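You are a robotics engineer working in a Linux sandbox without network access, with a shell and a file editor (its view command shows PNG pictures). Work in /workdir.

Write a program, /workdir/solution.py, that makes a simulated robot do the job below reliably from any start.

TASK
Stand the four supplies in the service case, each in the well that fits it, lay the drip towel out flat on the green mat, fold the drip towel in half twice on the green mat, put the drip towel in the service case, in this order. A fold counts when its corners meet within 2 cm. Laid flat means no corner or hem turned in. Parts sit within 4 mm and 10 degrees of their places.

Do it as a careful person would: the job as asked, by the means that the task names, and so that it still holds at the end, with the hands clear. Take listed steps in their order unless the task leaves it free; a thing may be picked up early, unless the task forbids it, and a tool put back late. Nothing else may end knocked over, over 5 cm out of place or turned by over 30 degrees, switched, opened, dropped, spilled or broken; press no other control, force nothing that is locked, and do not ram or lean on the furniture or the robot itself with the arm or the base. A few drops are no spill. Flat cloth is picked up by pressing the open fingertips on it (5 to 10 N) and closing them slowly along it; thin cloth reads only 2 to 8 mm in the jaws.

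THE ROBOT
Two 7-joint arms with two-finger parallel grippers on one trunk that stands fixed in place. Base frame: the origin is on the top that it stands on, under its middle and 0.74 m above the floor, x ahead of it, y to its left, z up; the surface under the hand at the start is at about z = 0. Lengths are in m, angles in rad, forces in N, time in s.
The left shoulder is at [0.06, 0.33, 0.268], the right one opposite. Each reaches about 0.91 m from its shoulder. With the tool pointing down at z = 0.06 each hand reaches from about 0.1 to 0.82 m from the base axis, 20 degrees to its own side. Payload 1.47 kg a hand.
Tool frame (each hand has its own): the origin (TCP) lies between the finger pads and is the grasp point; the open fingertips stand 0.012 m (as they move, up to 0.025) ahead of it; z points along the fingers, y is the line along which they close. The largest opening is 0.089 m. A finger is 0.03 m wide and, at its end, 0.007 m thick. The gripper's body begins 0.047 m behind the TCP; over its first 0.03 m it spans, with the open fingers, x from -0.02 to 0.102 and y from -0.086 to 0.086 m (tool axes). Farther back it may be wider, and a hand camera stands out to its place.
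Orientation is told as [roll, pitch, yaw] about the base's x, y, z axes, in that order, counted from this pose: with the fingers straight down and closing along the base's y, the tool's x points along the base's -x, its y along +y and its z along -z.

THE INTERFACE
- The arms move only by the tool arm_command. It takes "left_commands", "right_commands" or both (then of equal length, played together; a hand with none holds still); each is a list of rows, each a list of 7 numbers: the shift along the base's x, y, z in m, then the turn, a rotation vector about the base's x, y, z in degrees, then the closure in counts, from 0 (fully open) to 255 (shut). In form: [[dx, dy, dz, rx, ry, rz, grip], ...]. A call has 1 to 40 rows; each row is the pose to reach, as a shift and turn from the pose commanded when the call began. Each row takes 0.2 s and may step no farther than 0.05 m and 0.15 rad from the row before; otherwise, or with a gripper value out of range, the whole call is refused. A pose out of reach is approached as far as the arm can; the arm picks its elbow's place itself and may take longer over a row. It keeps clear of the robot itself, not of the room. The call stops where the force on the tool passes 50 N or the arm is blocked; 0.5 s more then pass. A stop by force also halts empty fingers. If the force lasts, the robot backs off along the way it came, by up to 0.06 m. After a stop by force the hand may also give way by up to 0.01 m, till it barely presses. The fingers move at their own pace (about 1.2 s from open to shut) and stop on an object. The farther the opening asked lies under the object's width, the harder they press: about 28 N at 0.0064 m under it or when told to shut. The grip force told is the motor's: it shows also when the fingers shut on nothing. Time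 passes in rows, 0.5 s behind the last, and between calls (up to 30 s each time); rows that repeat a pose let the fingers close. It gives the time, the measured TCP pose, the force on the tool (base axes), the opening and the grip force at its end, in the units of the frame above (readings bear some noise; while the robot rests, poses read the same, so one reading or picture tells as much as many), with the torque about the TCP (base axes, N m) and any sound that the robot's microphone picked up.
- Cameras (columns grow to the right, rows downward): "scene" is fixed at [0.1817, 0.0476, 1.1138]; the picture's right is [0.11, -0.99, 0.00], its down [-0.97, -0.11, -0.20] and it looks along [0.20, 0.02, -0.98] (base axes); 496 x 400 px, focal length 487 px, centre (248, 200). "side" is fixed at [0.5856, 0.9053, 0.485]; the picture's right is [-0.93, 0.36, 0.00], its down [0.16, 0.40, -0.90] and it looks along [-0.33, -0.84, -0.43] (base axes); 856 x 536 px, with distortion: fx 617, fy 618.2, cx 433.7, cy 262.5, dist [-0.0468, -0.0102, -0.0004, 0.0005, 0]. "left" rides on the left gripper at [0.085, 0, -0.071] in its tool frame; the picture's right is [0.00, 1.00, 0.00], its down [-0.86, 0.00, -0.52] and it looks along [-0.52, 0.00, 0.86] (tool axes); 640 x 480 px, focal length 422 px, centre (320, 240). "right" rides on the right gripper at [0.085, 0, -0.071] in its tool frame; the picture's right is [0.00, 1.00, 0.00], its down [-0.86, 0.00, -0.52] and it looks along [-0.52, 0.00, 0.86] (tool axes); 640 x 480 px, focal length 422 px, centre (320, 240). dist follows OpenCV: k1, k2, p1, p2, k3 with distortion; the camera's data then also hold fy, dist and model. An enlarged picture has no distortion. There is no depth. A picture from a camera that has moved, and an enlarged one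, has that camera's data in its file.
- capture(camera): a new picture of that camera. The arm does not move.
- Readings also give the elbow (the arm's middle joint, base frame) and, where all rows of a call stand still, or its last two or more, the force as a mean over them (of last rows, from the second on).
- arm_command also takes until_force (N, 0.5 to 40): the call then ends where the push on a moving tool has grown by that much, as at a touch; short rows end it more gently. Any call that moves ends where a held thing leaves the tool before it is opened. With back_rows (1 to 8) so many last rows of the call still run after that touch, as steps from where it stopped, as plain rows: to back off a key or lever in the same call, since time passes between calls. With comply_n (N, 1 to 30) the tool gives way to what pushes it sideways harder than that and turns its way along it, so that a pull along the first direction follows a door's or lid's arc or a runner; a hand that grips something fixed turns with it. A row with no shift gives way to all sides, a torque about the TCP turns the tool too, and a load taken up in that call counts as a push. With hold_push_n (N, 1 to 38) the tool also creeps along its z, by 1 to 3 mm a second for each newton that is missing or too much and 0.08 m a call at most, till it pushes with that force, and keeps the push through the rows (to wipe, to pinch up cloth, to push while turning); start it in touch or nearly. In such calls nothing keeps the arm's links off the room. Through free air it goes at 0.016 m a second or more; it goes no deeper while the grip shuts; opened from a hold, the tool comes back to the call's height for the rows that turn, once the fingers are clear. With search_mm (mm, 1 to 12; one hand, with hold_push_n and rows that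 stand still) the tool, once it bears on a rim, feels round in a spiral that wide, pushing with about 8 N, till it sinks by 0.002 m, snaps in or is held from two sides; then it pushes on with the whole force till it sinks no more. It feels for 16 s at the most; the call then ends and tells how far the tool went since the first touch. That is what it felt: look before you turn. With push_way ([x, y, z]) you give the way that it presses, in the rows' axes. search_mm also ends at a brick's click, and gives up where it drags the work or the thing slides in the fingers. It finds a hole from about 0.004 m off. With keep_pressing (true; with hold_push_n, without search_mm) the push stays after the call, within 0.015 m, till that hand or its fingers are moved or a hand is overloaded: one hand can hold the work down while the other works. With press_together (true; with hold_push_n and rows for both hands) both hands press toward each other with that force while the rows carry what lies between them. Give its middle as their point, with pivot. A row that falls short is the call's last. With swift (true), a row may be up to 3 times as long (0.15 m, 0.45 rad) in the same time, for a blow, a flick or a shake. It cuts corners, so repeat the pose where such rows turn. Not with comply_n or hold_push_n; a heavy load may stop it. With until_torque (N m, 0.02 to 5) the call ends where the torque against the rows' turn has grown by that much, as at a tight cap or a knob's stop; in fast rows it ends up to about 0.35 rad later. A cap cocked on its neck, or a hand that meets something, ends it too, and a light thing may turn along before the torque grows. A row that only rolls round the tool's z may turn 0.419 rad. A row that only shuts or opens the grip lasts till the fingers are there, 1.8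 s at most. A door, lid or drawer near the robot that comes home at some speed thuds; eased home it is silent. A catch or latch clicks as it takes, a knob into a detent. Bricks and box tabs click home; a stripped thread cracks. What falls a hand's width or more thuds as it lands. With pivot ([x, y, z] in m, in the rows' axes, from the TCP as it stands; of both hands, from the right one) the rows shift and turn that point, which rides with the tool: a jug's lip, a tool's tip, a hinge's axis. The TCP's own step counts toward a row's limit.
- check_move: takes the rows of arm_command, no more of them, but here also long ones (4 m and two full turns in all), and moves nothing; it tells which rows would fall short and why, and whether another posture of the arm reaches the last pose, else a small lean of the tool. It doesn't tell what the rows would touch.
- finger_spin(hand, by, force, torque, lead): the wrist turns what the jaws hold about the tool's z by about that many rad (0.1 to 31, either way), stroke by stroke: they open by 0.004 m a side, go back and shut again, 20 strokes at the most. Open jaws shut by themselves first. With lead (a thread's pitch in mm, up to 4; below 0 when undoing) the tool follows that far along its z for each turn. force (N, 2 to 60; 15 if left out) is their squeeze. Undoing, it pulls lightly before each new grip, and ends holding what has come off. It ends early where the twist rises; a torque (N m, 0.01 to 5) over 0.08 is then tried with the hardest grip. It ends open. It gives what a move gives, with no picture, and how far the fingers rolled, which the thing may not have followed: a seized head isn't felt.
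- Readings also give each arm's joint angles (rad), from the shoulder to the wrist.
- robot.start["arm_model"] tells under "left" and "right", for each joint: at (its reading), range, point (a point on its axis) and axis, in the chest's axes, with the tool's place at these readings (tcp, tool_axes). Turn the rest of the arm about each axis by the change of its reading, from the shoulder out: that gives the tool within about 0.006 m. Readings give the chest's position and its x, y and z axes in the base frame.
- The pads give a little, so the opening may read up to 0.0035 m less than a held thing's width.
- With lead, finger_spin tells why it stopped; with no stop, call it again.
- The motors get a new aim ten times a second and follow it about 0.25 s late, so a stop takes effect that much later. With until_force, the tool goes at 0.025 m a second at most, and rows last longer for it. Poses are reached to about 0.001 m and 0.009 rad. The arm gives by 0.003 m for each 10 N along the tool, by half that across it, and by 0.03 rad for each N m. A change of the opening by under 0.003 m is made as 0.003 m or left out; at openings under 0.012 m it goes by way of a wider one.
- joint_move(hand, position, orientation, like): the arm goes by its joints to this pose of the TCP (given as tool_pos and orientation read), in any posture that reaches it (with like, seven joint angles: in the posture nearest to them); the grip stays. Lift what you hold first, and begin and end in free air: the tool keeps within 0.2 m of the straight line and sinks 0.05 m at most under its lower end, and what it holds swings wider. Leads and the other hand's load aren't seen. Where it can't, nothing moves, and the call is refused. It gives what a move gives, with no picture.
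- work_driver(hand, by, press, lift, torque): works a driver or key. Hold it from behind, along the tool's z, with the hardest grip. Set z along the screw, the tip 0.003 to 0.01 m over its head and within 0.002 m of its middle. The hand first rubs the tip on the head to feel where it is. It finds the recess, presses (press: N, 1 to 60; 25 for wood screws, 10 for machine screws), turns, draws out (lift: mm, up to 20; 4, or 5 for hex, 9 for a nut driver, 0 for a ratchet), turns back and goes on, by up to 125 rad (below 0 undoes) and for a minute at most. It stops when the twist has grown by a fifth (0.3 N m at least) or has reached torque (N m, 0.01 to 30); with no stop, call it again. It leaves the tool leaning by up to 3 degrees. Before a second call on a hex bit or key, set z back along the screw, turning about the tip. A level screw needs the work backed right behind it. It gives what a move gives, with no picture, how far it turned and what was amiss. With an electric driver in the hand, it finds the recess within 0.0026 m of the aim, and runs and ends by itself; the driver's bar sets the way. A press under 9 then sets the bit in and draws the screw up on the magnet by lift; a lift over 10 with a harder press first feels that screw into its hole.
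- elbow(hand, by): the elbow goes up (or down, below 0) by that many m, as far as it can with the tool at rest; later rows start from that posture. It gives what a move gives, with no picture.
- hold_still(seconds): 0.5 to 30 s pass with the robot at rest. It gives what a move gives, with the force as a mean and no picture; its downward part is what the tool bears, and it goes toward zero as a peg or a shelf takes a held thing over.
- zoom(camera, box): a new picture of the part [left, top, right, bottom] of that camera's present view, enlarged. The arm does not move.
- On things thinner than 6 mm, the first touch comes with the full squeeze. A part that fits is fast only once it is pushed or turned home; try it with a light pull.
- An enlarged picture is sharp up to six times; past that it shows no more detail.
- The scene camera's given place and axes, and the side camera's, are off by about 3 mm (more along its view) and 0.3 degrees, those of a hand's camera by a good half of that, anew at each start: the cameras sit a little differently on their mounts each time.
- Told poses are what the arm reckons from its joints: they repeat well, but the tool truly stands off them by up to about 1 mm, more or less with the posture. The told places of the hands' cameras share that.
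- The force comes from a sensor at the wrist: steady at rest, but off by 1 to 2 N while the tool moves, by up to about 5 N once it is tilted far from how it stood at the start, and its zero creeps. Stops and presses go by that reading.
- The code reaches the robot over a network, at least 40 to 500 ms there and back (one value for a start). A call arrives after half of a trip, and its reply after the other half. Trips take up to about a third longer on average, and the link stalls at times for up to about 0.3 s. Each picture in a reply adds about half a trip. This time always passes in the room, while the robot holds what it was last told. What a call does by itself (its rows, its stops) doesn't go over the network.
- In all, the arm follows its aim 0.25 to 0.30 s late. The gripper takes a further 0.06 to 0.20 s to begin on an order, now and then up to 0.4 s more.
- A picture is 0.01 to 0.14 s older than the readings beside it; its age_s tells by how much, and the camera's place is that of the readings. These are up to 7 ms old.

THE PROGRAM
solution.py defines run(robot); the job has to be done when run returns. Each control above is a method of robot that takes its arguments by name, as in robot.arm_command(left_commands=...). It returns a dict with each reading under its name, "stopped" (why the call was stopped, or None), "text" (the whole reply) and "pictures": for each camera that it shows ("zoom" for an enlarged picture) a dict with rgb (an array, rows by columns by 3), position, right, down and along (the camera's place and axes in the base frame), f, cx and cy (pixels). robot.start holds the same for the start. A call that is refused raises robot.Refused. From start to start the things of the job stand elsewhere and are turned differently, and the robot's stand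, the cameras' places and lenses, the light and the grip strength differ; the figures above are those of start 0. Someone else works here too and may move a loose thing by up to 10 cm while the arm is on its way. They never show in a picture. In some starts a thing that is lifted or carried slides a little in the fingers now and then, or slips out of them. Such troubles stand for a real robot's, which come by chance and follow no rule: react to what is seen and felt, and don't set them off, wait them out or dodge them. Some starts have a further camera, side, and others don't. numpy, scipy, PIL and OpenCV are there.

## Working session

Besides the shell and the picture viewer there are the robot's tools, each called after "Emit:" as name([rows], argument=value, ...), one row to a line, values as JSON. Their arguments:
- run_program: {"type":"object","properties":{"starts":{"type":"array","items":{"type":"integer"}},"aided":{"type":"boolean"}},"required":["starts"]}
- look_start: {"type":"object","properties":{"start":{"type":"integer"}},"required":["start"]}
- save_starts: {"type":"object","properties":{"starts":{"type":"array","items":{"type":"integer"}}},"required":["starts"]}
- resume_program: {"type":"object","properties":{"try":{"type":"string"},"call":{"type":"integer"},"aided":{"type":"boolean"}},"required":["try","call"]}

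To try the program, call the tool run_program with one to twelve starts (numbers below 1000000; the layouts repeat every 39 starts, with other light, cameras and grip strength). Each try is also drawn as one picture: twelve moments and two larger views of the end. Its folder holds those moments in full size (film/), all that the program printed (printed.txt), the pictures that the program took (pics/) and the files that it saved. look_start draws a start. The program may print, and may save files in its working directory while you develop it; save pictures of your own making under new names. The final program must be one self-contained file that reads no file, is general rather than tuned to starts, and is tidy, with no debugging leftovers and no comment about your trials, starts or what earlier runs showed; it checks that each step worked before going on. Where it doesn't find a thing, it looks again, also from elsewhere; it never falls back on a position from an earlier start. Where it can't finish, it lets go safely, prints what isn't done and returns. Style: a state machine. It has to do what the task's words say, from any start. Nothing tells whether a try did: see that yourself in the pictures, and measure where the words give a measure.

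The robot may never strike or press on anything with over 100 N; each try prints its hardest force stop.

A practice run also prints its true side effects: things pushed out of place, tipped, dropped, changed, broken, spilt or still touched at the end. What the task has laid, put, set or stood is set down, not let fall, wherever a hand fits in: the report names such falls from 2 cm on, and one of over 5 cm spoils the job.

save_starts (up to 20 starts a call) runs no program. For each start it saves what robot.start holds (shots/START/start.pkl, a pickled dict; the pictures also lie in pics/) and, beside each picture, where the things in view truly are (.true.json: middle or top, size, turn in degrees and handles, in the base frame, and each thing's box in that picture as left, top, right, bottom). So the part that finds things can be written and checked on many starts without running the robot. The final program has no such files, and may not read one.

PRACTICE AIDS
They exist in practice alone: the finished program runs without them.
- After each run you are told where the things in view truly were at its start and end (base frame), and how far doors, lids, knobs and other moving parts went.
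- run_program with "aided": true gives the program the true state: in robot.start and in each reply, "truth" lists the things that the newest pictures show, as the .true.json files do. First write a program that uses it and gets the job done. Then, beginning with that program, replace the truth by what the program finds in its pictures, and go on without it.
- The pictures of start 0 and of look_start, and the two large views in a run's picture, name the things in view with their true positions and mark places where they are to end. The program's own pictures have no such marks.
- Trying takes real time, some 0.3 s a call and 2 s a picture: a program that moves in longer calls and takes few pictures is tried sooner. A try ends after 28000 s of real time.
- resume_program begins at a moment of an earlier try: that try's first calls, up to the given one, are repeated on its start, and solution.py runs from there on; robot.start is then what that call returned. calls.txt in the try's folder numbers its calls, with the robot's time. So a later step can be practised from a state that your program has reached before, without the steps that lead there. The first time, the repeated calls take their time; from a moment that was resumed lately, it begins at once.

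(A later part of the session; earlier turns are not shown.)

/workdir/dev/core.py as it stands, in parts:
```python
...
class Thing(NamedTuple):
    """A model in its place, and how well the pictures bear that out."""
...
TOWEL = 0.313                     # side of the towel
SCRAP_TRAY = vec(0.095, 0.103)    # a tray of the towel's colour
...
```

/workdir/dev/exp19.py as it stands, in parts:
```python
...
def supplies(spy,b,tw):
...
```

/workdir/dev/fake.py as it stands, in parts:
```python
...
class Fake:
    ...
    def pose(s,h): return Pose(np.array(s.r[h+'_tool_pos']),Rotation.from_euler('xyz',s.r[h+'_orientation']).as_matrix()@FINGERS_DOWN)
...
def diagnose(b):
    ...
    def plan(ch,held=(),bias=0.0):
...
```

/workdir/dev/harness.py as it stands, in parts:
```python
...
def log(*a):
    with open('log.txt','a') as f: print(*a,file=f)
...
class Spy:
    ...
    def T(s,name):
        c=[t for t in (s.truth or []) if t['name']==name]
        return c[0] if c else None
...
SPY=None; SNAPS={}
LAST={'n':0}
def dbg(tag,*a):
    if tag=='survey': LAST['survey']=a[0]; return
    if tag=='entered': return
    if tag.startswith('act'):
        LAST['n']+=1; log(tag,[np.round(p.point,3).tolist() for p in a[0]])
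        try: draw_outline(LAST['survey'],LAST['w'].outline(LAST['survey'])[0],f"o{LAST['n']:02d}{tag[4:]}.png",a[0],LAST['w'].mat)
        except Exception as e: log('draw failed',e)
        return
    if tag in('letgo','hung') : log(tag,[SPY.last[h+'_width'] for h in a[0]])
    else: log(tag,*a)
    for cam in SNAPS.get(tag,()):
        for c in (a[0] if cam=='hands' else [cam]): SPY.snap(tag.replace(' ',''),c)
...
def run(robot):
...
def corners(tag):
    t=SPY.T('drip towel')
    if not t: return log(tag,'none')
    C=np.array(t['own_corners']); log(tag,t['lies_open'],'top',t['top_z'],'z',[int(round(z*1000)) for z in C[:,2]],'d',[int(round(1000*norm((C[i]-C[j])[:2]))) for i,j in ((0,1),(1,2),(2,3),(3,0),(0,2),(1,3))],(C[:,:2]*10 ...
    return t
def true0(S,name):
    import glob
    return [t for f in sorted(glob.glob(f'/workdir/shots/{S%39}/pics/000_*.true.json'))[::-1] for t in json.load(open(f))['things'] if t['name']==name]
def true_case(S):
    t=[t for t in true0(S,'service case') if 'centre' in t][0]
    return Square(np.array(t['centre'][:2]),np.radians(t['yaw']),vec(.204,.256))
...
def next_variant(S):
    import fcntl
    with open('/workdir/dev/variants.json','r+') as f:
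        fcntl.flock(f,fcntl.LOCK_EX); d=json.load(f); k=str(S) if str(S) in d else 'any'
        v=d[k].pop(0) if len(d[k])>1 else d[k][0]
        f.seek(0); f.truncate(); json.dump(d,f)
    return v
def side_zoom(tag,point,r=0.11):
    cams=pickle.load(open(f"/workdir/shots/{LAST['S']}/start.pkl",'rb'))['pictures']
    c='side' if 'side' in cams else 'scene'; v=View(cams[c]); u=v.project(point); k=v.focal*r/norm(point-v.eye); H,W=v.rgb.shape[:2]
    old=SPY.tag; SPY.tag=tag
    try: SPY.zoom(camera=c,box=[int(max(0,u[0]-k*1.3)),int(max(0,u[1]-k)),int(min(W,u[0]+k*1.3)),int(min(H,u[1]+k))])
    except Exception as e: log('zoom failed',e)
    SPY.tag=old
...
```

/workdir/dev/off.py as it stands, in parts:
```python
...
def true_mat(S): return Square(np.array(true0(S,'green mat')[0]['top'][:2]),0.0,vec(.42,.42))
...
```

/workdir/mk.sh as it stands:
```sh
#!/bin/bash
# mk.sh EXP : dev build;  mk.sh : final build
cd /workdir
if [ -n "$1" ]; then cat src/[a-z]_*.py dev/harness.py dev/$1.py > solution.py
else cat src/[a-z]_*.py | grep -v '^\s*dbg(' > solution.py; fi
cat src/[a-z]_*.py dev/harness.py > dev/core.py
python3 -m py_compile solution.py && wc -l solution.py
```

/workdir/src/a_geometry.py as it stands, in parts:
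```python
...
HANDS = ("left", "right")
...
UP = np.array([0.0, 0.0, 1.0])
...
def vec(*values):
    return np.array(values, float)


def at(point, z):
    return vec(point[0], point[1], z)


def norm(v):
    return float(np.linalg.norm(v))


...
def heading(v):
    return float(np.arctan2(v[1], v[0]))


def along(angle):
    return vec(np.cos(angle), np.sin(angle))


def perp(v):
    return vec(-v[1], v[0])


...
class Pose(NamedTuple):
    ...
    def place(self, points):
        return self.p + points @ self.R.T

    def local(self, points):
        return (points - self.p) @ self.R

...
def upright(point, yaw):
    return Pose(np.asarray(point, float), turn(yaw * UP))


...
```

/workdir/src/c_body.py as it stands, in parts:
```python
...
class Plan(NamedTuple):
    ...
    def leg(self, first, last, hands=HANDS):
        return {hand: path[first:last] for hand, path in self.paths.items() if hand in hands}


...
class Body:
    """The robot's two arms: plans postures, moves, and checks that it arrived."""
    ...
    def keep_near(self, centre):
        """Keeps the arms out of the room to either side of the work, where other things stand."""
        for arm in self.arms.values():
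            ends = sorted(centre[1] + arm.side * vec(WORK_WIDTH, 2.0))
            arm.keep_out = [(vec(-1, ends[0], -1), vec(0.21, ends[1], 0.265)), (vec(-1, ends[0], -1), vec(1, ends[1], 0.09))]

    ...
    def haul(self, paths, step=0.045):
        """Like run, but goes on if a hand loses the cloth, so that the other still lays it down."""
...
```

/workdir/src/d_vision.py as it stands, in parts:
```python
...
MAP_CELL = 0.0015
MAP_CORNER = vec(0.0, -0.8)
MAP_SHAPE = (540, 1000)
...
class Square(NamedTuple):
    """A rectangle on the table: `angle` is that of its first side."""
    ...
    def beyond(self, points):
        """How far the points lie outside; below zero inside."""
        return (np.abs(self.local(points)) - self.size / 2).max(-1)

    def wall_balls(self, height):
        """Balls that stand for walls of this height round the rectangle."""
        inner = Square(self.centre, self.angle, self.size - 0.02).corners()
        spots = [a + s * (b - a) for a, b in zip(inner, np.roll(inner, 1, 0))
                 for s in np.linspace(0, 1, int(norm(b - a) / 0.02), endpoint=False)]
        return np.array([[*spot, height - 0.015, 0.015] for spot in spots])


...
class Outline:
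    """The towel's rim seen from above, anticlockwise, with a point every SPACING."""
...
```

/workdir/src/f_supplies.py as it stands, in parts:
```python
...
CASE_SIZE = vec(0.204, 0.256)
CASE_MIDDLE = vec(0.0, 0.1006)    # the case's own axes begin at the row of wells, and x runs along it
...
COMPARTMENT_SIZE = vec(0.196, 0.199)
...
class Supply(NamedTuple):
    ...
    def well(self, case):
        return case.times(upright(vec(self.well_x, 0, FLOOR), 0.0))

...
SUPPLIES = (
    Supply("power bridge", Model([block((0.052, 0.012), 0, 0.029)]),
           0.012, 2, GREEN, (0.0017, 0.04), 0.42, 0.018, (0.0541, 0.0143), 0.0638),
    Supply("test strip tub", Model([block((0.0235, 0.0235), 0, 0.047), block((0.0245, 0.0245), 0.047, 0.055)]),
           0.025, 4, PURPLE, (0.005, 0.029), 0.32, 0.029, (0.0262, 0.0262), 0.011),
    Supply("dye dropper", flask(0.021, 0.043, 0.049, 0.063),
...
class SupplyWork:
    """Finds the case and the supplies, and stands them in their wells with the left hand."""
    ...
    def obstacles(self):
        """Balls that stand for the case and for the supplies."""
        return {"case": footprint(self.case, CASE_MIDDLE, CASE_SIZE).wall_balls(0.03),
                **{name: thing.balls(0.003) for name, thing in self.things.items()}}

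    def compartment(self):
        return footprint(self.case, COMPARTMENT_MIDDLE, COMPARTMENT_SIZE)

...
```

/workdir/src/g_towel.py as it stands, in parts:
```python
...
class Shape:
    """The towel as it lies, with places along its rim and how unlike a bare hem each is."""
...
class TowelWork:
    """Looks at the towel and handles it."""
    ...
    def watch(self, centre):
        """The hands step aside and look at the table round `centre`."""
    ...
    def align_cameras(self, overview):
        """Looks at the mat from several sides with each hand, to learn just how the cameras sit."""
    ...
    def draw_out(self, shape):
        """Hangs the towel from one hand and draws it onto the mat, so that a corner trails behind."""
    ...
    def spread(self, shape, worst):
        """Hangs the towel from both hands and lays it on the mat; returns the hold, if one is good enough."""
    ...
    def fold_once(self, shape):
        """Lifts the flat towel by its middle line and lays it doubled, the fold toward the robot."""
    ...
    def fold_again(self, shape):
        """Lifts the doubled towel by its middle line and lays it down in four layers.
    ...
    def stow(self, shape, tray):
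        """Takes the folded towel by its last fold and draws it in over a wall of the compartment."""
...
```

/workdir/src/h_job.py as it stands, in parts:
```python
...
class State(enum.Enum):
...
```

```bash
cd /workdir; python3 - <<'EOF'
s=open('dev/harness.py').read()
s=s.replace('''    if tag=='entered': return
''','''    if tag in HOOKS: return HOOKS[tag](*a)
    a=[(f"<{x.pose.p} y{heading(x.pose.R[:,0]):.2f} s{x.score:.2f}>" if x.pose else '<none>') if isinstance(x,Thing) else x for x in a]
''').replace("LAST={'n':0}","LAST={'n':0}; HOOKS={}")
s+='''
def spread_of(t):
    C=np.array(t['own_corners'])[:,:2]; d=sorted(norm(C[i]-C[j]) for i in range(4) for j in range(i)); return d
def on_state(name,job):
    SPY.tag={'ORIENT':'cal','SURVEY':'survey','STAND':'stand','INSPECT':'watch' if job.folds is None else 'fold'}.get(name,name.lower().replace('_',''))
    LAST['w']=job.towel; LAST['job']=job; log('STATE',name)
def on_inspected(job):
    t=corners('towel'); o=job.shape.outline; log('area %.3f'%(o.area/TOWEL**2),o.box.size,'off %.3f'%job.towel.mat.beyond(o.points).max())
    if t and t['lies_open']<0.6:
        log('uv',(o.box.local(np.array(t['own_corners'])[:,:2])*1000).round().astype(int).tolist())
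def sup_truth(job):
    c=SPY.T('service case')
    if not c or 'centre' not in c: return log('no case truth')
    sq=Square(np.array(c['centre'][:2]),np.radians(c['yaw']),CASE_SIZE); C=upright(at(sq.place(*-CASE_MIDDLE),0),sq.angle); out=[]
    for s in SUPPLIES:
        t=SPY.T(s.name)
        out.append(f"{s.name.split()[-1]} "+(f"{1000*norm(s.well(C).p[:2]-t['centre'][:2]):.1f}/{1000*t['foot_top_z'][0]:.0f}/{t['tilt']}" if t else '?'))
    log('SUPPLIES',*out,'case',c['centre'][:2],c['yaw'])
    return Square(sq.place(0,0.024),sq.angle,COMPARTMENT_SIZE)
def on_confirmed(job):
    t=corners('stowed'); tray=sup_truth(job)
    if t and tray: log('in tray',(tray.local(np.array(t['own_corners'])[:,:2])*1000).round().astype(int).tolist(),(tray.local(np.array(t['corners'])[:,:2])*1000).round().astype(int).tolist())
HOOKS.update(state=on_state,inspected=on_inspected,confirmed=on_confirmed)
'''
open('dev/harness.py','w').write(s)
EOF
cat > dev/exp20.py <<'EOF'
def experiment(spy,S):
    LAST['S']=S%39; V=next_variant(S); log('variant',V); F2.update(V.get('F2',{}))
    job=Job(spy); w=job.towel; old=w.bring
    def bring(plan):
        if SPY.tag not in('foldagain','stow'): return old(plan)
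        b=job.body; mid=lambda:np.mean([b.pose(h).p for h in plan.paths],0)
        side_zoom('za',mid()-0.02*UP,0.1); corners('  st a')
        b.haul(plan.leg(2,-6)); dbg('hung',list(plan.paths)); side_zoom('zb',mid()-0.09*UP,0.13); corners('  st b')
        b.haul(plan.leg(-6,-2),0.03); side_zoom('zc',at(mid(),0.02)+vec(0.04,0,0),0.11); corners('  st c')
    w.bring=bring
    oldsurvey=job.supplies.survey
    def survey(*a): oldsurvey(*a); sup_truth(job)
    job.supplies.survey=survey
    oldstates=job.states
    def states():
        d=oldstates()
        if job.visits[State.FOLD_AGAIN]>=1 and job.folds is None or job.visits[State.FLATTEN]>7: d[State.FLATTEN]=(None,None,0)
        return d
    job.states=states
    job.run()
EOF
./mk.sh exp20; cat > dev/t5.py <<'EOF'
from fake import *
import sys
COST=[]
core.dbg=lambda t,*a:(COST.append(a[0]) if t=="enter" else print(t,*a) if t=="spread plan" and os.environ.get("D") else None)
def poly(pts):
    blob=np.zeros(MAP_SHAPE,np.uint8); cv2.fillPoly(blob,[((pts-MAP_CORNER)/MAP_CELL)[:,::-1].astype(np.int32)],1); return Shape(Outline(blob),lambda p:np.full(p.shape[:-1],0.002))
def sq(c,a,b_,ang): return poly(Square(c,ang,vec(a,b_)).corners())
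core.calibrate=lambda l,m:({h:np.zeros(6) for h in HANDS},m)
STEPS=sys.argv[1].split(','); F2.update(eval(os.environ.get('F2','{}')))
for S in map(int,sys.argv[2:]):
    rng=np.random.default_rng(S)
    R=Fake(S); b=Body(R); w=TowelWork(b); R.verbose=bool(os.environ.get("V")); R.held=0.004
    w.mat=true_mat(S); core.find_mat=lambda v:w.mat; b.keep_near(w.mat.centre)
    sw=SupplyWork(b); c=true_case(S); sw.case=upright(at(c.place(*-CASE_MIDDLE),0),c.angle); sw.things={s.name:Thing(s.model,s.well(sw.case)) for s in SUPPLIES}
    b.obstacles.update(sw.obstacles()); b.obstacles['scrap']=Square(w.mat.place(-0.16,-0.285),0,SCRAP_TRAY).wall_balls(0.025)
    tw=true0(S,'drip towel'); o=poly(np.array(tw[0]['corners'])[:,:2]) if tw else sq(w.mat.place(0.05,-0.3),0.2,0.13,0.2)
    b.pictures=lambda h:[None]*len(h)
    if os.environ.get('D'): diagnose(b)
    out=[]; ol=w.let_go; LG=[]
    def let_go(plan): LG.append(max(np.arccos(-P[-3].R[2,2]) for P in plan.paths.values())); ol(plan)
    w.let_go=let_go
    def step(name,f):
        if name not in STEPS and STEPS!=['all']: return
        try:
            if name!='cal': w.watch(w.mat.place(0,-0.25) if name=='draw' else w.mat.centre)
            t0=time.time(); n=len(COST); r=f(); out.append(f"{name} {max(COST[n:]+[0]):.1f}/{time.time()-t0:.0f}s"+(' NONE' if r is None and name[:2]=='sp' else '')+(f' lean {LG[-1]:.2f}' if name in('f2','stow') else ''))
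        except Setback as e: out.append(f'{name} FAIL {e}')
    step('cal',lambda:w.align_cameras(None))
    step('draw',lambda:w.draw_out(o))
    h=w.mat.place(-0.13,-0.1); d=along(0.42); n=perp(d)
    cone=poly(np.array([h,h+0.27*d-0.1*n,h+0.37*d,h+0.27*d+0.1*n])); cone.costs[(cone.points-h)@d<0.27]=9; cone.costs[(cone.points-h)@d>0.27]*=0.3
    step('spV',lambda:w.spread(cone,9))
    step('spread',lambda:w.spread(sq(w.mat.place(0.04,-0.03),.31,.31,rng.uniform(-0.6,0.6)),3))
    step('f1',lambda:w.fold_once(sq(w.mat.place(0.02,-0.02),.31,.31,rng.normal(0,0.05))))
    step('f2',lambda:w.fold_again(sq(w.mat.place(0.01,-0.02),.155,.31,rng.normal(0,0.04))))
    step('stow',lambda:w.stow(sq(w.mat.place(0.08,0),.16,.16,rng.normal(0,0.04)),sw.compartment()))
    print(S,' | '.join(out),flush=True)
EOF
cd dev; (python3 t5.py f2,stow $(seq 0 2 38) > a.txt 2>&1 &  python3 t5.py f2,stow $(seq 1 2 38) > b.txt 2>&1; wait); sort -n a.txt b.txt
```

```text
2080 solution.py
0 f2 5.0/1s lean 0.75 | stow 2.8/1s lean 0.25
1 f2 6.4/9s lean 0.75 | stow 2.8/1s lean 0.36
2 f2 6.6/7s lean 0.75 | stow 1.3/1s lean 0.38
3 f2 6.3/1s lean 0.75 | stow 0.6/1s lean 0.11
4 f2 5.3/2s lean 0.75 | stow 2.8/1s lean 0.11
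5 f2 7.0/11s lean 0.75 | stow 0.7/1s lean 0.27
6 f2 5.0/2s lean 0.75 | stow 2.9/2s lean 0.14
7 f2 5.4/15s lean 0.75 | stow 0.6/2s lean 0.27
8 f2 4.7/3s lean 0.75 | stow 0.7/1s lean 0.13
9 f2 5.2/2s lean 0.75 | stow 0.4/2s lean 0.21
10 f2 3.9/15s lean 0.52 | stow 2.8/1s lean 0.14
11 f2 5.2/2s lean 0.74 | stow 2.9/1s lean 0.13
12 f2 5.0/1s lean 0.74 | stow 2.9/1s lean 0.18
13 f2 5.8/8s lean 0.75 | stow 0.5/2s lean 0.39
14 f2 5.1/2s lean 0.75 | stow 2.8/2s lean 0.07
15 f2 4.7/4s lean 0.74 | stow 0.7/2s lean 0.26
16 f2 6.5/7s lean 0.75 | stow 1.0/1s lean 0.18
17 f2 6.2/20s lean 0.52 | stow 0.7/2s lean 0.44
18 f2 5.5/6s lean 0.75 | stow 0.7/1s lean 0.45
19 f2 5.0/1s lean 0.75 | stow 2.9/1s lean 0.18
20 f2 4.7/2s lean 0.75 | stow 0.8/1s lean 0.20
21 f2 5.0/2s lean 0.75 | stow 2.9/1s lean 0.17
22 f2 5.0/3s lean 0.74 | stow 0.5/2s lean 0.27
23 f2 5.0/2s lean 0.75 | stow 2.9/1s lean 0.13
24 f2 5.5/2s lean 0.75 | stow 2.9/2s lean 0.45
25 f2 5.5/2s lean 0.75 | stow 3.2/2s lean 0.23
26 f2 3.4/23s lean 0.52 | stow 0.6/2s lean 0.42
27 f2 5.2/2s lean 0.74 | stow 3.0/2s lean 0.43
28 f2 5.6/2s lean 0.75 | stow 3.1/2s lean 0.19
29 f2 6.6/11s lean 0.75 | stow 0.7/2s lean 0.20
30 f2 5.0/2s lean 0.75 | stow 2.8/2s lean 0.27
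31 f2 6.5/7s lean 0.75 | stow 1.1/1s lean 0.39
32 f2 6.0/14s lean 0.74 | stow 3.4/1s lean 0.17
33 f2 5.5/11s lean 0.75 | stow 0.8/2s lean 0.45
34 f2 5.2/2s lean 0.74 | stow 2.9/2s lean 0.13
35 f2 5.4/2s lean 0.75 | stow 2.7/2s lean 0.19
36 f2 6.7/11s lean 0.75 | stow 0.7/2s lean 0.38
37 f2 5.7/1s lean 0.75 | stow 2.9/1s lean 0.41
38 f2 3.0/15s lean 0.52 | stow FAIL no posture reaches the place
```

```bash
cd /workdir; ls shots/*/pics/000_side.png | cut -d/ -f2 | sort -n | tr '\n' ' '; python3 - <<'EOF'
import json
A={};B={'lead':0.9,'slack':0.001,'rake':0.0};C={'ni':0.015,'fi':0.024,'slack':-0.004,'fo':0.044}
S=[0,2,4,9,11,12,17,19,24,29,31,35]
json.dump({str(s):[{'F2':[A,B,C][i%3]}] for i,s in enumerate(S)}|{'any':[{}]},open('/workdir/dev/variants.json','w'))
EOF
```

```text
0 1 2 3 4 5 6 7 8 9 10 11 12 13 14 15 16 17 18 19 20 21 22 23 24 25 26 27 28 29 30 31 32 33 34 35 36 37 38 39 
```

Emit:
run_program(starts=[0,2,4,9,11,12,17,19,24,29,31,35], aided=true)

```text
start 0: the program ran to its end; ended at 597 s after 220 calls; force stops 0; side effects: none; picture: runs/029_start0/film.png
truly, at the start (base frame, m): service case middle [0.318, 0.353, 0.015], turned -75.0 degrees; inhibitor bottle middle [0.541, 0.398, 0.04], turned 104.0 degrees; dye dropper middle [0.529, 0.448, 0.036], turned 104.0 degrees; test strip tub middle [0.568, 0.288, 0.032], turned 104.0 degrees; power bridge middle [0.555, 0.343, 0.024], turned 154.0 degrees; drip towel middle [0.413, -0.248, 0.019], its own corners [[0.484, -0.247, 0.001], [0.403, -0.164, 0.001], [0.355, -0.176, 0.001], [0.382, -0.396, 0.002]], 29% lying open; green mat top [0.37, 0.015, 0.0], turned -90.0 degrees; service case top [0.342, 0.359, 0.004], turned -75.0 degrees; brown supply tray middle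 [0.548, 0.371, 0.005], turned 104.0 degrees; fan nut middle [0.488, 0.52, 0.012], turned -90.0 degrees; fan nut middle [0.446, 0.52, 0.012], turned -90.0 degrees; fan nut middle [0.404, 0.52, 0.012], turned -90.0 degrees; fan nut middle [0.362, 0.52, 0.012], turned -90.0 degrees; finger guard middle [0.51, 0.645, 0.008], turned 95.0 degrees; fan hub middle [0.298, 0.52, 0.014], turned 90.0 degrees; radiator fan middle [0.345, 0.635, 0.013], turned 94.0 degrees
truly, at the end (base frame, m): service case middle [0.318, 0.353, 0.015], turned -75.0 degrees; inhibitor bottle middle [0.202, 0.398, 0.04], turned 58.0 degrees; dye dropper middle [0.213, 0.357, 0.036], turned 88.0 degrees; test strip tub middle [0.223, 0.317, 0.032], turned 15.0 degrees; power bridge middle [0.237, 0.265, 0.024], turned 105.0 degrees; drip towel middle [0.341, 0.356, 0.008], its own corners [[0.433, 0.304, 0.005], [0.428, 0.292, 0.005], [0.425, 0.287, 0.006], [0.423, 0.306, 0.012]], 27% lying open; green mat top [0.37, 0.015, 0.0], turned -90.0 degrees; service case top [0.342, 0.359, 0.004], turned -75.0 degrees; fan nut middle [0.404, 0.52, 0.012], turned -90.0 degrees; fan nut middle [0.362, 0.52, 0.012], turned -90.0 degrees; fan nut middle [0.446, 0.52, 0.012], turned -90.0 degrees; fan hub middle [0.298, 0.52, 0.014], turned 90.0 degrees; fan nut middle [0.488, 0.52, 0.012], turned -90.0 degrees; brown supply tray middle [0.548, 0.371, 0.005], turned 104.0 degrees; drain valve middle [0.31, -0.69, 0.024], turned -90.0 degrees; radiator fan middle [0.345, 0.635, 0.013], turned 94.0 degrees
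Done: the supplies stand in their wells and the folded towel lies in the case.

start 2: the program ran to its end; ended at 441 s after 206 calls; force stops 0; side effects: none; picture: runs/029_start2/film.png
truly, at the start (base frame, m): service case middle [0.29, 0.319, 0.015], turned 76.0 degrees; inhibitor bottle middle [0.55, 0.309, 0.04], turned 96.0 degrees; dye dropper middle [0.544, 0.361, 0.036], turned 96.0 degrees; test strip tub middle [0.561, 0.197, 0.032], turned 96.0 degrees; power bridge middle [0.555, 0.253, 0.024], turned 146.0 degrees; drip towel middle [0.427, -0.332, 0.018], its own corners [[0.493, -0.332, 0.001], [0.421, -0.263, 0.001], [0.376, -0.252, 0.001], [0.389, -0.46, 0.002]], 27% lying open; green mat top [0.37, -0.035, 0.0], turned -90.0 degrees; service case top [0.266, 0.325, 0.004], turned 76.0 degrees; brown supply tray middle [0.552, 0.281, 0.005], turned 96.0 degrees; fan nut middle [0.446, 0.47, 0.012], turned -90.0 degrees; fan nut middle [0.404, 0.47, 0.012], turned -90.0 degrees; fan nut middle [0.488, 0.47, 0.012], turned -90.0 degrees; fan nut middle [0.362, 0.47, 0.012], turned -90.0 degrees; fan hub middle [0.298, 0.47, 0.014], turned 90.0 degrees; radiator fan middle [0.345, 0.585, 0.013], turned 94.0 degrees; finger guard middle [0.51, 0.595, 0.008], turned 95.0 degrees
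truly, at the end (base frame, m): service case middle [0.29, 0.319, 0.015], turned 76.0 degrees; inhibitor bottle middle [0.37, 0.225, 0.04], turned 82.0 degrees; dye dropper middle [0.381, 0.266, 0.036], turned 81.0 degrees; test strip tub middle [0.391, 0.305, 0.032], turned 76.0 degrees; power bridge middle [0.403, 0.357, 0.024], turned 76.0 degrees; drip towel middle [0.259, 0.327, 0.009], its own corners [[0.292, 0.225, 0.006], [0.302, 0.237, 0.005], [0.316, 0.239, 0.015], [0.286, 0.227, 0.012]], 27% lying open; green mat top [0.37, -0.035, 0.0], turned -90.0 degrees; service case top [0.266, 0.325, 0.004], turned 76.0 degrees; fan nut middle [0.404, 0.47, 0.012], turned -90.0 degrees; fan nut middle [0.362, 0.47, 0.012], turned -90.0 degrees; fan nut middle [0.446, 0.47, 0.012], turned -90.0 degrees; fan nut middle [0.488, 0.47, 0.012], turned -90.0 degrees; fan hub middle [0.298, 0.47, 0.014], turned 90.0 degrees; brown supply tray middle [0.552, 0.281, 0.005], turned 96.0 degrees; radiator fan middle [0.345, 0.585, 0.013], turned 94.0 degrees; heat sensor middle [0.31, -0.78, 0.02], turned -90.0 degrees
Done: the supplies stand in their wells and the folded towel lies in the case.

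start 4: the program ran to its end; ended at 553 s after 219 calls; force stops 0; side effects: none; picture: runs/029_start4/film.png
truly, at the start (base frame, m): service case middle [0.332, 0.338, 0.015], turned -152.0 degrees; inhibitor bottle middle [0.541, 0.366, 0.04], turned 95.0 degrees; dye dropper middle [0.536, 0.418, 0.036], turned 95.0 degrees; test strip tub middle [0.55, 0.253, 0.032], turned 95.0 degrees; power bridge middle [0.546, 0.31, 0.024], turned 145.0 degrees; drip towel middle [0.405, -0.298, 0.02], its own corners [[0.458, -0.345, 0.001], [0.438, -0.245, 0.001], [0.395, -0.196, 0.001], [0.272, -0.372, 0.001]], 27% lying open; green mat top [0.37, 0.015, 0.0], turned -90.0 degrees; service case top [0.343, 0.316, 0.004], turned -152.0 degrees; brown supply tray middle [0.543, 0.338, 0.005], turned 95.0 degrees; fan nut middle [0.404, 0.52, 0.012], turned -90.0 degrees; fan nut middle [0.446, 0.52, 0.012], turned -90.0 degrees; fan nut middle [0.362, 0.52, 0.012], turned -90.0 degrees; fan nut middle [0.488, 0.52, 0.012], turned -90.0 degrees; fan hub middle [0.298, 0.52, 0.014], turned 90.0 degrees; radiator fan middle [0.345, 0.635, 0.013], turned 94.0 degrees
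truly, at the end (base frame, m): service case middle [0.331, 0.338, 0.015], turned -152.0 degrees; inhibitor bottle middle [0.35, 0.462, 0.04], turned 92.0 degrees; dye dropper middle [0.311, 0.442, 0.036], turned 92.0 degrees; test strip tub middle [0.274, 0.423, 0.032], turned 118.0 degrees; power bridge middle [0.229, 0.398, 0.024], turned -152.0 degrees; drip towel middle [0.336, 0.327, 0.009], its own corners [[0.364, 0.431, 0.009], [0.35, 0.423, 0.01], [0.351, 0.428, 0.005], [0.356, 0.431, 0.006]], 26% lying open; green mat top [0.37, 0.015, 0.0], turned -90.0 degrees; service case top [0.343, 0.316, 0.004], turned -152.0 degrees; fan nut middle [0.404, 0.52, 0.012], turned -90.0 degrees; fan nut middle [0.362, 0.52, 0.012], turned -90.0 degrees; fan nut middle [0.446, 0.52, 0.012], turned -90.0 degrees; fan hub middle [0.298, 0.52, 0.014], turned 90.0 degrees; fan nut middle [0.488, 0.52, 0.012], turned -90.0 degrees; brown supply tray middle [0.543, 0.338, 0.005], turned 95.0 degrees; radiator fan middle [0.345, 0.635, 0.013], turned 94.0 degrees; orange bent tube middle [0.184, -0.724, 0.051], turned 90.0 degrees
Done: the supplies stand in their wells and the folded towel lies in the case.

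start 9: the program ran to its end; ended at 610 s after 267 calls; force stops 0; side effects: none; picture: runs/029_start9/film.png
truly, at the start (base frame, m): service case middle [0.326, 0.342, 0.015], turned -89.0 degrees; inhibitor bottle middle [0.512, 0.348, 0.04], turned 88.0 degrees; dye dropper middle [0.513, 0.4, 0.036], turned 88.0 degrees; test strip tub middle [0.508, 0.235, 0.032], turned 88.0 degrees; power bridge middle [0.51, 0.292, 0.024], turned 138.0 degrees; drip towel middle [0.466, -0.325, 0.021], its own corners [[0.532, -0.344, 0.001], [0.476, -0.245, 0.001], [0.432, -0.243, 0.001], [0.369, -0.433, 0.002]], 27% lying open; green mat top [0.37, -0.035, 0.0], turned -90.0 degrees; service case top [0.35, 0.342, 0.004], turned -89.0 degrees; brown supply tray middle [0.511, 0.32, 0.005], turned 88.0 degrees; fan nut middle [0.404, 0.47, 0.012], turned -90.0 degrees; fan nut middle [0.446, 0.47, 0.012], turned -90.0 degrees; fan nut middle [0.362, 0.47, 0.012], turned -90.0 degrees; fan nut middle [0.488, 0.47, 0.012], turned -90.0 degrees; fan hub middle [0.298, 0.47, 0.014], turned 90.0 degrees
truly, at the end (base frame, m): service case middle [0.326, 0.342, 0.015], turned -89.0 degrees; inhibitor bottle middle [0.225, 0.413, 0.04], turned 84.0 degrees; dye dropper middle [0.224, 0.37, 0.036], turned 89.0 degrees; test strip tub middle [0.226, 0.329, 0.032], turned 91.0 degrees; power bridge middle [0.225, 0.276, 0.024], turned 91.0 degrees; drip towel middle [0.348, 0.347, 0.012], its own corners [[0.276, 0.422, 0.005], [0.279, 0.423, 0.018], [0.261, 0.398, 0.017], [0.289, 0.417, 0.005]], 25% lying open; green mat top [0.37, -0.035, 0.0], turned -90.0 degrees; service case top [0.35, 0.342, 0.004], turned -89.0 degrees; fan nut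 middle [0.404, 0.47, 0.012], turned -90.0 degrees; fan nut middle [0.362, 0.47, 0.012], turned -90.0 degrees; fan nut middle [0.446, 0.47, 0.012], turned -90.0 degrees; brown supply tray middle [0.511, 0.32, 0.005], turned 88.0 degrees; fan nut middle [0.488, 0.47, 0.012], turned -90.0 degrees; fan hub middle [0.298, 0.47, 0.014], turned 90.0 degrees; radiator fan middle [0.345, 0.585, 0.013], turned 94.0 degrees; heat sensor middle [0.31, -0.78, 0.02], turned -90.0 degrees
Done: the supplies stand in their wells and the folded towel lies in the case.

start 11: the program ran to its end; ended at 559 s after 232 calls; force stops 0; side effects: none; picture: runs/029_start11/film.png
truly, at the start (base frame, m): service case middle [0.355, 0.34, 0.015], turned 90.0 degrees; inhibitor bottle middle [0.547, 0.387, 0.04], turned 85.0 degrees; dye dropper middle [0.552, 0.438, 0.036], turned 85.0 degrees; test strip tub middle [0.536, 0.274, 0.032], turned 85.0 degrees; power bridge middle [0.541, 0.331, 0.024], turned 135.0 degrees; drip towel middle [0.475, -0.309, 0.018], its own corners [[0.534, -0.347, 0.001], [0.505, -0.233, 0.001], [0.463, -0.21, 0.001], [0.361, -0.431, 0.002]], 33% lying open; green mat top [0.37, 0.015, 0.0], turned -90.0 degrees; service case top [0.331, 0.34, 0.004], turned 90.0 degrees; radiator fan middle [0.345, 0.635, 0.013], turned 94.0 degrees; fan hub middle [0.298, 0.52, 0.014], turned 90.0 degrees; fan nut middle [0.362, 0.52, 0.012], turned -90.0 degrees; fan nut middle [0.404, 0.52, 0.012], turned -90.0 degrees; fan nut middle [0.446, 0.52, 0.012], turned -90.0 degrees; finger guard middle [0.51, 0.645, 0.008], turned 95.0 degrees; leaflet middle [0.101, 0.885, 0.133], turned 90.0 degrees; long radiator middle [0.355, 0.885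, 0.037], turned 90.0 degrees
truly, at the end (base frame, m): service case middle [0.355, 0.34, 0.015], turned 90.0 degrees; inhibitor bottle middle [0.456, 0.267, 0.04], turned 84.0 degrees; dye dropper middle [0.456, 0.31, 0.036], turned 84.0 degrees; test strip tub middle [0.456, 0.351, 0.032], turned 90.0 degrees; power bridge middle [0.456, 0.403, 0.024], turned 90.0 degrees; drip towel middle [0.313, 0.015, 0.002], its own corners [[0.479, 0.164, 0.001], [0.388, -0.082, 0.001], [0.147, -0.126, 0.001], [0.232, 0.13, 0.008]], 93% lying open; green mat top [0.37, 0.015, 0.0], turned -90.0 degrees; service case top [0.331, 0.34, 0.004], turned 90.0 degrees
Not done: lay the towel flat; fold it once; fold it again; put it in the case. Last setback: no attempt was good enough.

start 12: the program ran to its end; ended at 602 s after 252 calls; force stops 0; side effects: none; picture: runs/029_start12/film.png
truly, at the start (base frame, m): service case middle [0.316, 0.322, 0.015], turned 94.0 degrees; inhibitor bottle middle [0.523, 0.351, 0.04], turned 95.0 degrees; dye dropper middle [0.518, 0.403, 0.036], turned 95.0 degrees; test strip tub middle [0.533, 0.239, 0.032], turned 95.0 degrees; power bridge middle [0.528, 0.296, 0.024], turned 145.0 degrees; drip towel middle [0.379, -0.267, 0.02], its own corners [[0.44, -0.294, 0.001], [0.419, -0.184, 0.001], [0.349, -0.159, 0.001], [0.288, -0.383, 0.002]], 30% lying open; green mat top [0.37, 0.015, 0.0], turned -90.0 degrees; service case top [0.292, 0.32, 0.004], turned 94.0 degrees; brown supply tray middle [0.525, 0.324, 0.005], turned 95.0 degrees; fan nut middle [0.404, 0.52, 0.012], turned -90.0 degrees; fan nut middle [0.362, 0.52, 0.012], turned -90.0 degrees; fan nut middle [0.446, 0.52, 0.012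], turned -90.0 degrees; fan hub middle [0.298, 0.52, 0.014], turned 90.0 degrees; fan nut middle [0.488, 0.52, 0.012], turned -90.0 degrees
truly, at the end (base frame, m): service case middle [0.314, 0.323, 0.015], turned 94.0 degrees; inhibitor bottle middle [0.421, 0.259, 0.04], turned 99.0 degrees; dye dropper middle [0.417, 0.301, 0.036], turned 99.0 degrees; test strip tub middle [0.413, 0.341, 0.032], turned 94.0 degrees; power bridge middle [0.41, 0.395, 0.024], turned 94.0 degrees; drip towel middle [0.283, 0.322, 0.012], its own corners [[0.334, 0.245, 0.008], [0.352, 0.245, 0.008], [0.359, 0.261, 0.005], [0.339, 0.247, 0.005]], 24% lying open; green mat top [0.37, 0.015, 0.0], turned -90.0 degrees; service case top [0.29, 0.321, 0.004], turned 94.0 degrees; fan nut middle [0.404, 0.52, 0.012], turned -90.0 degrees; fan nut middle [0.362, 0.52, 0.012], turned -90.0 degrees; fan nut middle [0.446, 0.52, 0.012], turned -90.0 degrees; fan hub middle [0.298, 0.52, 0.014], turned 90.0 degrees; fan nut middle [0.488, 0.52, 0.012], turned -90.0 degrees; brown supply tray middle [0.525, 0.324, 0.005], turned 95.0 degrees; drain valve middle [0.31, -0.69, 0.024], turned -90.0 degrees; heat sensor middle [0.31, -0.73, 0.02], turned -90.0 degrees
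Done: the supplies stand in their wells and the folded towel lies in the case.

start 17: the program ran to its end; ended at 700 s after 264 calls; force stops 0; side effects: none; picture: runs/029_start17/film.png
truly, at the start (base frame, m): service case middle [0.305, 0.227, 0.015], turned 133.0 degrees; inhibitor bottle middle [0.534, 0.261, 0.04], turned 88.0 degrees; dye dropper middle [0.536, 0.313, 0.036], turned 88.0 degrees; test strip tub middle [0.53, 0.149, 0.032], turned 88.0 degrees; power bridge middle [0.532, 0.205, 0.024], turned 138.0 degrees; drip towel middle [0.435, -0.405, 0.02], its own corners [[0.496, -0.429, 0.001], [0.452, -0.32, 0.001], [0.409, -0.314, 0.001], [0.347, -0.517, 0.002]], 25% lying open; green mat top [0.37, -0.085, 0.0], turned -90.0 degrees; service case top [0.287, 0.21, 0.004], turned 133.0 degrees; brown supply tray middle [0.533, 0.233, 0.005], turned 88.0 degrees; fan nut middle [0.446, 0.42, 0.012], turned -90.0 degrees; fan nut middle [0.404, 0.42, 0.012], turned -90.0 degrees; fan nut middle [0.488, 0.42, 0.012], turned -90.0 degrees; fan nut middle [0.362, 0.42, 0.012], turned -90.0 degrees; fan hub middle [0.298, 0.42, 0.014], turned 90.0 degrees
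truly, at the end (base frame, m): service case middle [0.305, 0.227, 0.015], turned 133.0 degrees; inhibitor bottle middle [0.429, 0.244, 0.04], turned 92.0 degrees; dye dropper middle [0.399, 0.276, 0.036], turned 102.0 degrees; test strip tub middle [0.371, 0.305, 0.032], turned 132.0 degrees; power bridge middle [0.334, 0.343, 0.024], turned 133.0 degrees; drip towel middle [0.285, 0.208, 0.011], its own corners [[0.395, 0.201, 0.005], [0.383, 0.211, 0.007], [0.381, 0.212, 0.005], [0.38, 0.207, 0.01]], 25% lying open; green mat top [0.37, -0.085, 0.0], turned -90.0 degrees; service case top [0.287, 0.21, 0.004], turned 133.0 degrees; fan nut middle [0.404, 0.42, 0.012], turned -90.0 degrees; fan nut middle [0.362, 0.42, 0.012], turned -90.0 degrees; fan nut middle [0.446, 0.42, 0.012], turned -90.0 degrees; fan nut middle [0.488, 0.42, 0.012], turned -90.0 degrees; fan hub middle [0.298, 0.42, 0.014], turned 90.0 degrees; brown supply tray middle [0.533, 0.233, 0.005], turned 88.0 degrees; radiator fan middle [0.345, 0.535, 0.013], turned 94.0 degrees; drain valve middle [0.31, -0.79, 0.024], turned -90.0 degrees
Done: the supplies stand in their wells and the folded towel lies in the case.

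start 19: the program ran to its end; ended at 471 s after 203 calls; force stops 0; side effects: none; picture: runs/029_start19/film.png
truly, at the start (base frame, m): service case middle [0.306, 0.338, 0.015], turned 88.0 degrees; inhibitor bottle middle [0.529, 0.351, 0.04], turned 84.0 degrees; dye dropper middle [0.534, 0.402, 0.036], turned 84.0 degrees; test strip tub middle [0.517, 0.238, 0.032], turned 84.0 degrees; power bridge middle [0.523, 0.295, 0.024], turned 134.0 degrees; drip towel middle [0.461, -0.281, 0.018], its own corners [[0.538, -0.284, 0.001], [0.461, -0.208, 0.001], [0.392, -0.201, 0.001], [0.422, -0.377, 0.002]], 26% lying open; green mat top [0.37, 0.015, 0.0], turned -90.0 degrees; service case top [0.282, 0.339, 0.004], turned 88.0 degrees; brown supply tray middle [0.526, 0.323, 0.005], turned 84.0 degrees; fan nut middle [0.404, 0.52, 0.012], turned -90.0 degrees; fan nut middle [0.446, 0.52, 0.012], turned -90.0 degrees; fan nut middle [0.362, 0.52, 0.012], turned -90.0 degrees; fan nut middle [0.488, 0.52, 0.012], turned -90.0 degrees; fan hub middle [0.298, 0.52, 0.014], turned 90.0 degrees
truly, at the end (base frame, m): service case middle [0.306, 0.338, 0.015], turned 88.0 degrees; inhibitor bottle middle [0.405, 0.262, 0.04], turned 112.0 degrees; dye dropper middle [0.406, 0.305, 0.036], turned 82.0 degrees; test strip tub middle [0.408, 0.346, 0.032], turned 88.0 degrees; power bridge middle [0.409, 0.4, 0.024], turned 88.0 degrees; drip towel middle [0.295, 0.36, 0.017], its own corners [[0.366, 0.332, 0.005], [0.209, 0.404, 0.007], [0.184, 0.414, 0.005], [0.361, 0.321, 0.005]], 27% lying open; green mat top [0.37, 0.015, 0.0], turned -90.0 degrees; service case top [0.282, 0.339, 0.004], turned 88.0 degrees; fan nut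 middle [0.404, 0.52, 0.012], turned -90.0 degrees; fan nut middle [0.362, 0.52, 0.012], turned -90.0 degrees; fan nut middle [0.446, 0.52, 0.012], turned -90.0 degrees; fan hub middle [0.298, 0.52, 0.014], turned 90.0 degrees; fan nut middle [0.488, 0.52, 0.012], turned -90.0 degrees; brown supply tray middle [0.526, 0.323, 0.005], turned 84.0 degrees; drain valve middle [0.31, -0.69, 0.024], turned -90.0 degrees; heat sensor middle [0.31, -0.73, 0.02], turned -90.0 degrees
Done: the supplies stand in their wells and the folded towel lies in the case.

start 24: the program ran to its end; ended at 482 s after 206 calls; force stops 1, the hardest at 50 N; side effects: none; picture: runs/029_start24/film.png
truly, at the start (base frame, m): service case middle [0.309, 0.315, 0.015], turned 140.0 degrees; inhibitor bottle middle [0.549, 0.369, 0.04], turned 79.0 degrees; dye dropper middle [0.558, 0.42, 0.036], turned 79.0 degrees; test strip tub middle [0.528, 0.258, 0.032], turned 79.0 degrees; power bridge middle [0.538, 0.314, 0.024], turned 129.0 degrees; drip towel middle [0.404, -0.268, 0.02], its own corners [[0.466, -0.295, 0.001], [0.425, -0.191, 0.001], [0.36, -0.182, 0.001], [0.304, -0.391, 0.001]], 27% lying open; green mat top [0.37, 0.015, 0.0], turned -90.0 degrees; service case top [0.293, 0.296, 0.004], turned 140.0 degrees; brown supply tray middle [0.543, 0.341, 0.005], turned 79.0 degrees; fan nut middle [0.404, 0.52, 0.012], turned -90.0 degrees; fan nut middle [0.362, 0.52, 0.012], turned -90.0 degrees; fan nut middle [0.446, 0.52, 0.012], turned -90.0 degrees; fan nut middle [0.488, 0.52, 0.012], turned -90.0 degrees; fan hub middle [0.298, 0.52, 0.014], turned 90.0 degrees
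truly, at the end (base frame, m): service case middle [0.307, 0.315, 0.015], turned 140.0 degrees; inhibitor bottle middle [0.429, 0.345, 0.04], turned 68.0 degrees; dye dropper middle [0.396, 0.372, 0.036], turned 68.0 degrees; test strip tub middle [0.365, 0.399, 0.032], turned 49.0 degrees; power bridge middle [0.323, 0.433, 0.024], turned 139.0 degrees; drip towel middle [0.455, -0.001, 0.006], its own corners [[0.57, 0.008, 0.002], [0.564, 0.018, 0.001], [0.502, 0.104, 0.003], [0.519, 0.083, 0.001]], 32% lying open; green mat top [0.37, 0.015, 0.0], turned -90.0 degrees; service case top [0.291, 0.297, 0.004], turned 140.0 degrees; brown supply tray middle [0.543, 0.342, 0.005], turned 79.0 degrees
Not done: lay the towel flat; fold it once; fold it again; put it in the case. Last setback: no attempt was good enough.

start 29: the program ran to its end; ended at 604 s after 261 calls; force stops 0; side effects: none; picture: runs/029_start29/film.png
truly, at the start (base frame, m): service case middle [0.321, 0.397, 0.015], turned -76.0 degrees; inhibitor bottle middle [0.555, 0.446, 0.04], turned 87.0 degrees; dye dropper middle [0.558, 0.497, 0.036], turned 87.0 degrees; test strip tub middle [0.549, 0.333, 0.032], turned 87.0 degrees; power bridge middle [0.552, 0.39, 0.024], turned 137.0 degrees; drip towel middle [0.409, -0.232, 0.021], its own corners [[0.478, -0.25, 0.001], [0.421, -0.154, 0.001], [0.356, -0.141, 0.001], [0.325, -0.353, 0.003]], 29% lying open; green mat top [0.37, 0.065, 0.0], turned -90.0 degrees; service case top [0.345, 0.403, 0.004], turned -76.0 degrees; brown supply tray middle [0.554, 0.418, 0.005], turned 87.0 degrees; fan nut middle [0.488, 0.57, 0.012], turned -90.0 degrees; fan nut middle [0.446, 0.57, 0.012], turned -90.0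 degrees; fan nut middle [0.404, 0.57, 0.012], turned -90.0 degrees; fan nut middle [0.362, 0.57, 0.012], turned -90.0 degrees; fan hub middle [0.298, 0.57, 0.014], turned 90.0 degrees; finger guard middle [0.51, 0.695, 0.008], turned 95.0 degrees; radiator fan middle [0.345, 0.685, 0.013], turned 94.0 degrees
truly, at the end (base frame, m): service case middle [0.322, 0.398, 0.015], turned -76.0 degrees; inhibitor bottle middle [0.207, 0.445, 0.04], turned 101.0 degrees; dye dropper middle [0.218, 0.403, 0.036], turned 98.0 degrees; test strip tub middle [0.228, 0.363, 0.032], turned 104.0 degrees; power bridge middle [0.24, 0.311, 0.024], turned 104.0 degrees; drip towel middle [0.337, 0.431, 0.022], its own corners [[0.39, 0.452, 0.005], [0.379, 0.491, 0.023], [0.326, 0.419, 0.005], [0.307, 0.397, 0.005]], 21% lying open; green mat top [0.37, 0.065, 0.0], turned -90.0 degrees; service case top [0.346, 0.404, 0.004], turned -76.0 degrees; fan nut middle [0.404, 0.57, 0.012], turned -90.0 degrees; fan nut middle [0.362, 0.57, 0.012], turned -90.0 degrees; drain valve middle [0.31, -0.64, 0.024], turned -90.0 degrees; fan nut middle [0.446, 0.57, 0.012], turned -90.0 degrees; fan hub middle [0.298, 0.57, 0.014], turned 90.0 degrees; fan nut middle [0.488, 0.57, 0.012], turned -90.0 degrees; heat sensor middle [0.31, -0.68, 0.02], turned -90.0 degrees; brown supply tray middle [0.553, 0.418, 0.005], turned 87.0 degrees
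Done: the supplies stand in their wells and the folded towel lies in the case.

start 31: the program ran to its end; ended at 692 s after 262 calls; force stops 1, the hardest at 50 N; side effects: none; picture: runs/029_start31/film.png
truly, at the start (base frame, m): service case middle [0.29, 0.266, 0.015], turned 75.0 degrees; inhibitor bottle middle [0.526, 0.292, 0.04], turned 98.0 degrees; dye dropper middle [0.519, 0.344, 0.036], turned 98.0 degrees; test strip tub middle [0.542, 0.18, 0.032], turned 98.0 degrees; power bridge middle [0.534, 0.237, 0.024], turned 148.0 degrees; drip towel middle [0.385, -0.353, 0.021], its own corners [[0.457, -0.368, 0.001], [0.383, -0.291, 0.001], [0.322, -0.272, 0.001], [0.319, -0.498, 0.001]], 29% lying open; green mat top [0.37, -0.085, 0.0], turned -90.0 degrees; service case top [0.266, 0.272, 0.004], turned 75.0 degrees; brown supply tray middle [0.53, 0.265, 0.005], turned 98.0 degrees; fan nut middle [0.446, 0.42, 0.012], turned -90.0 degrees; fan nut middle [0.404, 0.42, 0.012], turned -90.0 degrees; fan nut middle [0.488, 0.42, 0.012], turned -90.0 degrees; fan nut middle [0.362, 0.42, 0.012], turned -90.0 degrees; fan hub middle [0.298, 0.42, 0.014], turned 90.0 degrees; radiator fan middle [0.345, 0.535, 0.013], turned 94.0 degrees
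truly, at the end (base frame, m): service case middle [0.29, 0.266, 0.015], turned 75.0 degrees; inhibitor bottle middle [0.368, 0.168, 0.04], turned 83.0 degrees; dye dropper middle [0.38, 0.21, 0.036], turned 83.0 degrees; test strip tub middle [0.39, 0.25, 0.032], turned 74.0 degrees; power bridge middle [0.404, 0.301, 0.024], turned 75.0 degrees; drip towel middle [0.239, 0.243, 0.02], its own corners [[0.303, 0.183, 0.005], [0.213, 0.139, 0.008], [0.162, 0.131, 0.001], [0.23, 0.18, 0.012]], 31% lying open; green mat top [0.37, -0.085, 0.0], turned -90.0 degrees; service case top [0.266, 0.272, 0.004], turned 75.0 degrees; fan nut middle [0.404, 0.42, 0.012], turned -90.0 degrees; fan nut middle [0.362, 0.42, 0.012], turned -90.0 degrees; fan nut middle [0.446, 0.42, 0.012], turned -90.0 degrees; fan nut middle [0.488, 0.42, 0.012], turned -90.0 degrees; brown supply tray middle [0.53, 0.265, 0.005], turned 98.0 degrees; fan hub middle [0.298, 0.42, 0.014], turned 90.0 degrees; radiator fan middle [0.345, 0.535, 0.013], turned 94.0 degrees; drain valve middle [0.31, -0.79, 0.024], turned -90.0 degrees
Done: the supplies stand in their wells and the folded towel lies in the case.

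start 35: the program ran to its end; ended at 626 s after 279 calls; force stops 0; side effects: none; picture: runs/029_start35/film.png
truly, at the start (base frame, m): service case middle [0.317, 0.314, 0.015], turned -115.0 degrees; inhibitor bottle middle [0.551, 0.398, 0.04], turned 90.0 degrees; dye dropper middle [0.55, 0.45, 0.036], turned 90.0 degrees; test strip tub middle [0.551, 0.285, 0.032], turned 90.0 degrees; power bridge middle [0.551, 0.342, 0.024], turned 140.0 degrees; drip towel middle [0.42, -0.264, 0.022], its own corners [[0.466, -0.321, 0.001], [0.45, -0.213, 0.001], [0.408, -0.166, 0.001], [0.313, -0.337, 0.019]], 24% lying open; green mat top [0.37, 0.015, 0.0], turned -90.0 degrees; service case top [0.339, 0.304, 0.004], turned -115.0 degrees; brown supply tray middle [0.551, 0.37, 0.005], turned 90.0 degrees; fan nut middle [0.446, 0.52, 0.012], turned -90.0 degrees; fan nut middle [0.404, 0.52, 0.012], turned -90.0 degrees; fan nut middle [0.488, 0.52, 0.012], turned -90.0 degrees; fan nut middle [0.362, 0.52, 0.012], turned -90.0 degrees; fan hub middle [0.298, 0.52, 0.014], turned 90.0 degrees; radiator fan middle [0.345, 0.635, 0.013], turned 94.0 degrees; finger guard middle [0.51, 0.645, 0.008], turned 95.0 degrees
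truly, at the end (base frame, m): service case middle [0.317, 0.314, 0.015], turned -115.0 degrees; inhibitor bottle middle [0.256, 0.423, 0.04], turned 95.0 degrees; dye dropper middle [0.239, 0.383, 0.036], turned 66.0 degrees; test strip tub middle [0.221, 0.347, 0.032], turned 65.0 degrees; power bridge middle [0.199, 0.299, 0.024], turned 65.0 degrees; drip towel middle [0.333, 0.305, 0.009], its own corners [[0.361, 0.199, 0.007], [0.362, 0.199, 0.005], [0.336, 0.214, 0.005], [0.372, 0.216, 0.009]], 26% lying open; green mat top [0.37, 0.015, 0.0], turned -90.0 degrees; service case top [0.339, 0.304, 0.004], turned -115.0 degrees; fan nut middle [0.404, 0.52, 0.012], turned -90.0 degrees; fan nut middle [0.362, 0.52, 0.012], turned -90.0 degrees; fan nut middle [0.446, 0.52, 0.012], turned -90.0 degrees; fan nut middle [0.488, 0.52, 0.012], turned -90.0 degrees; fan hub middle [0.298, 0.52, 0.014], turned 90.0 degrees; brown supply tray middle [0.551, 0.37, 0.005], turned 90.0 degrees; radiator fan middle [0.345, 0.635, 0.013], turned 94.0 degrees; orange bent tube middle [0.184, -0.724, 0.051], turned 90.0 degrees
Done: the supplies stand in their wells and the folded towel lies in the case.
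```

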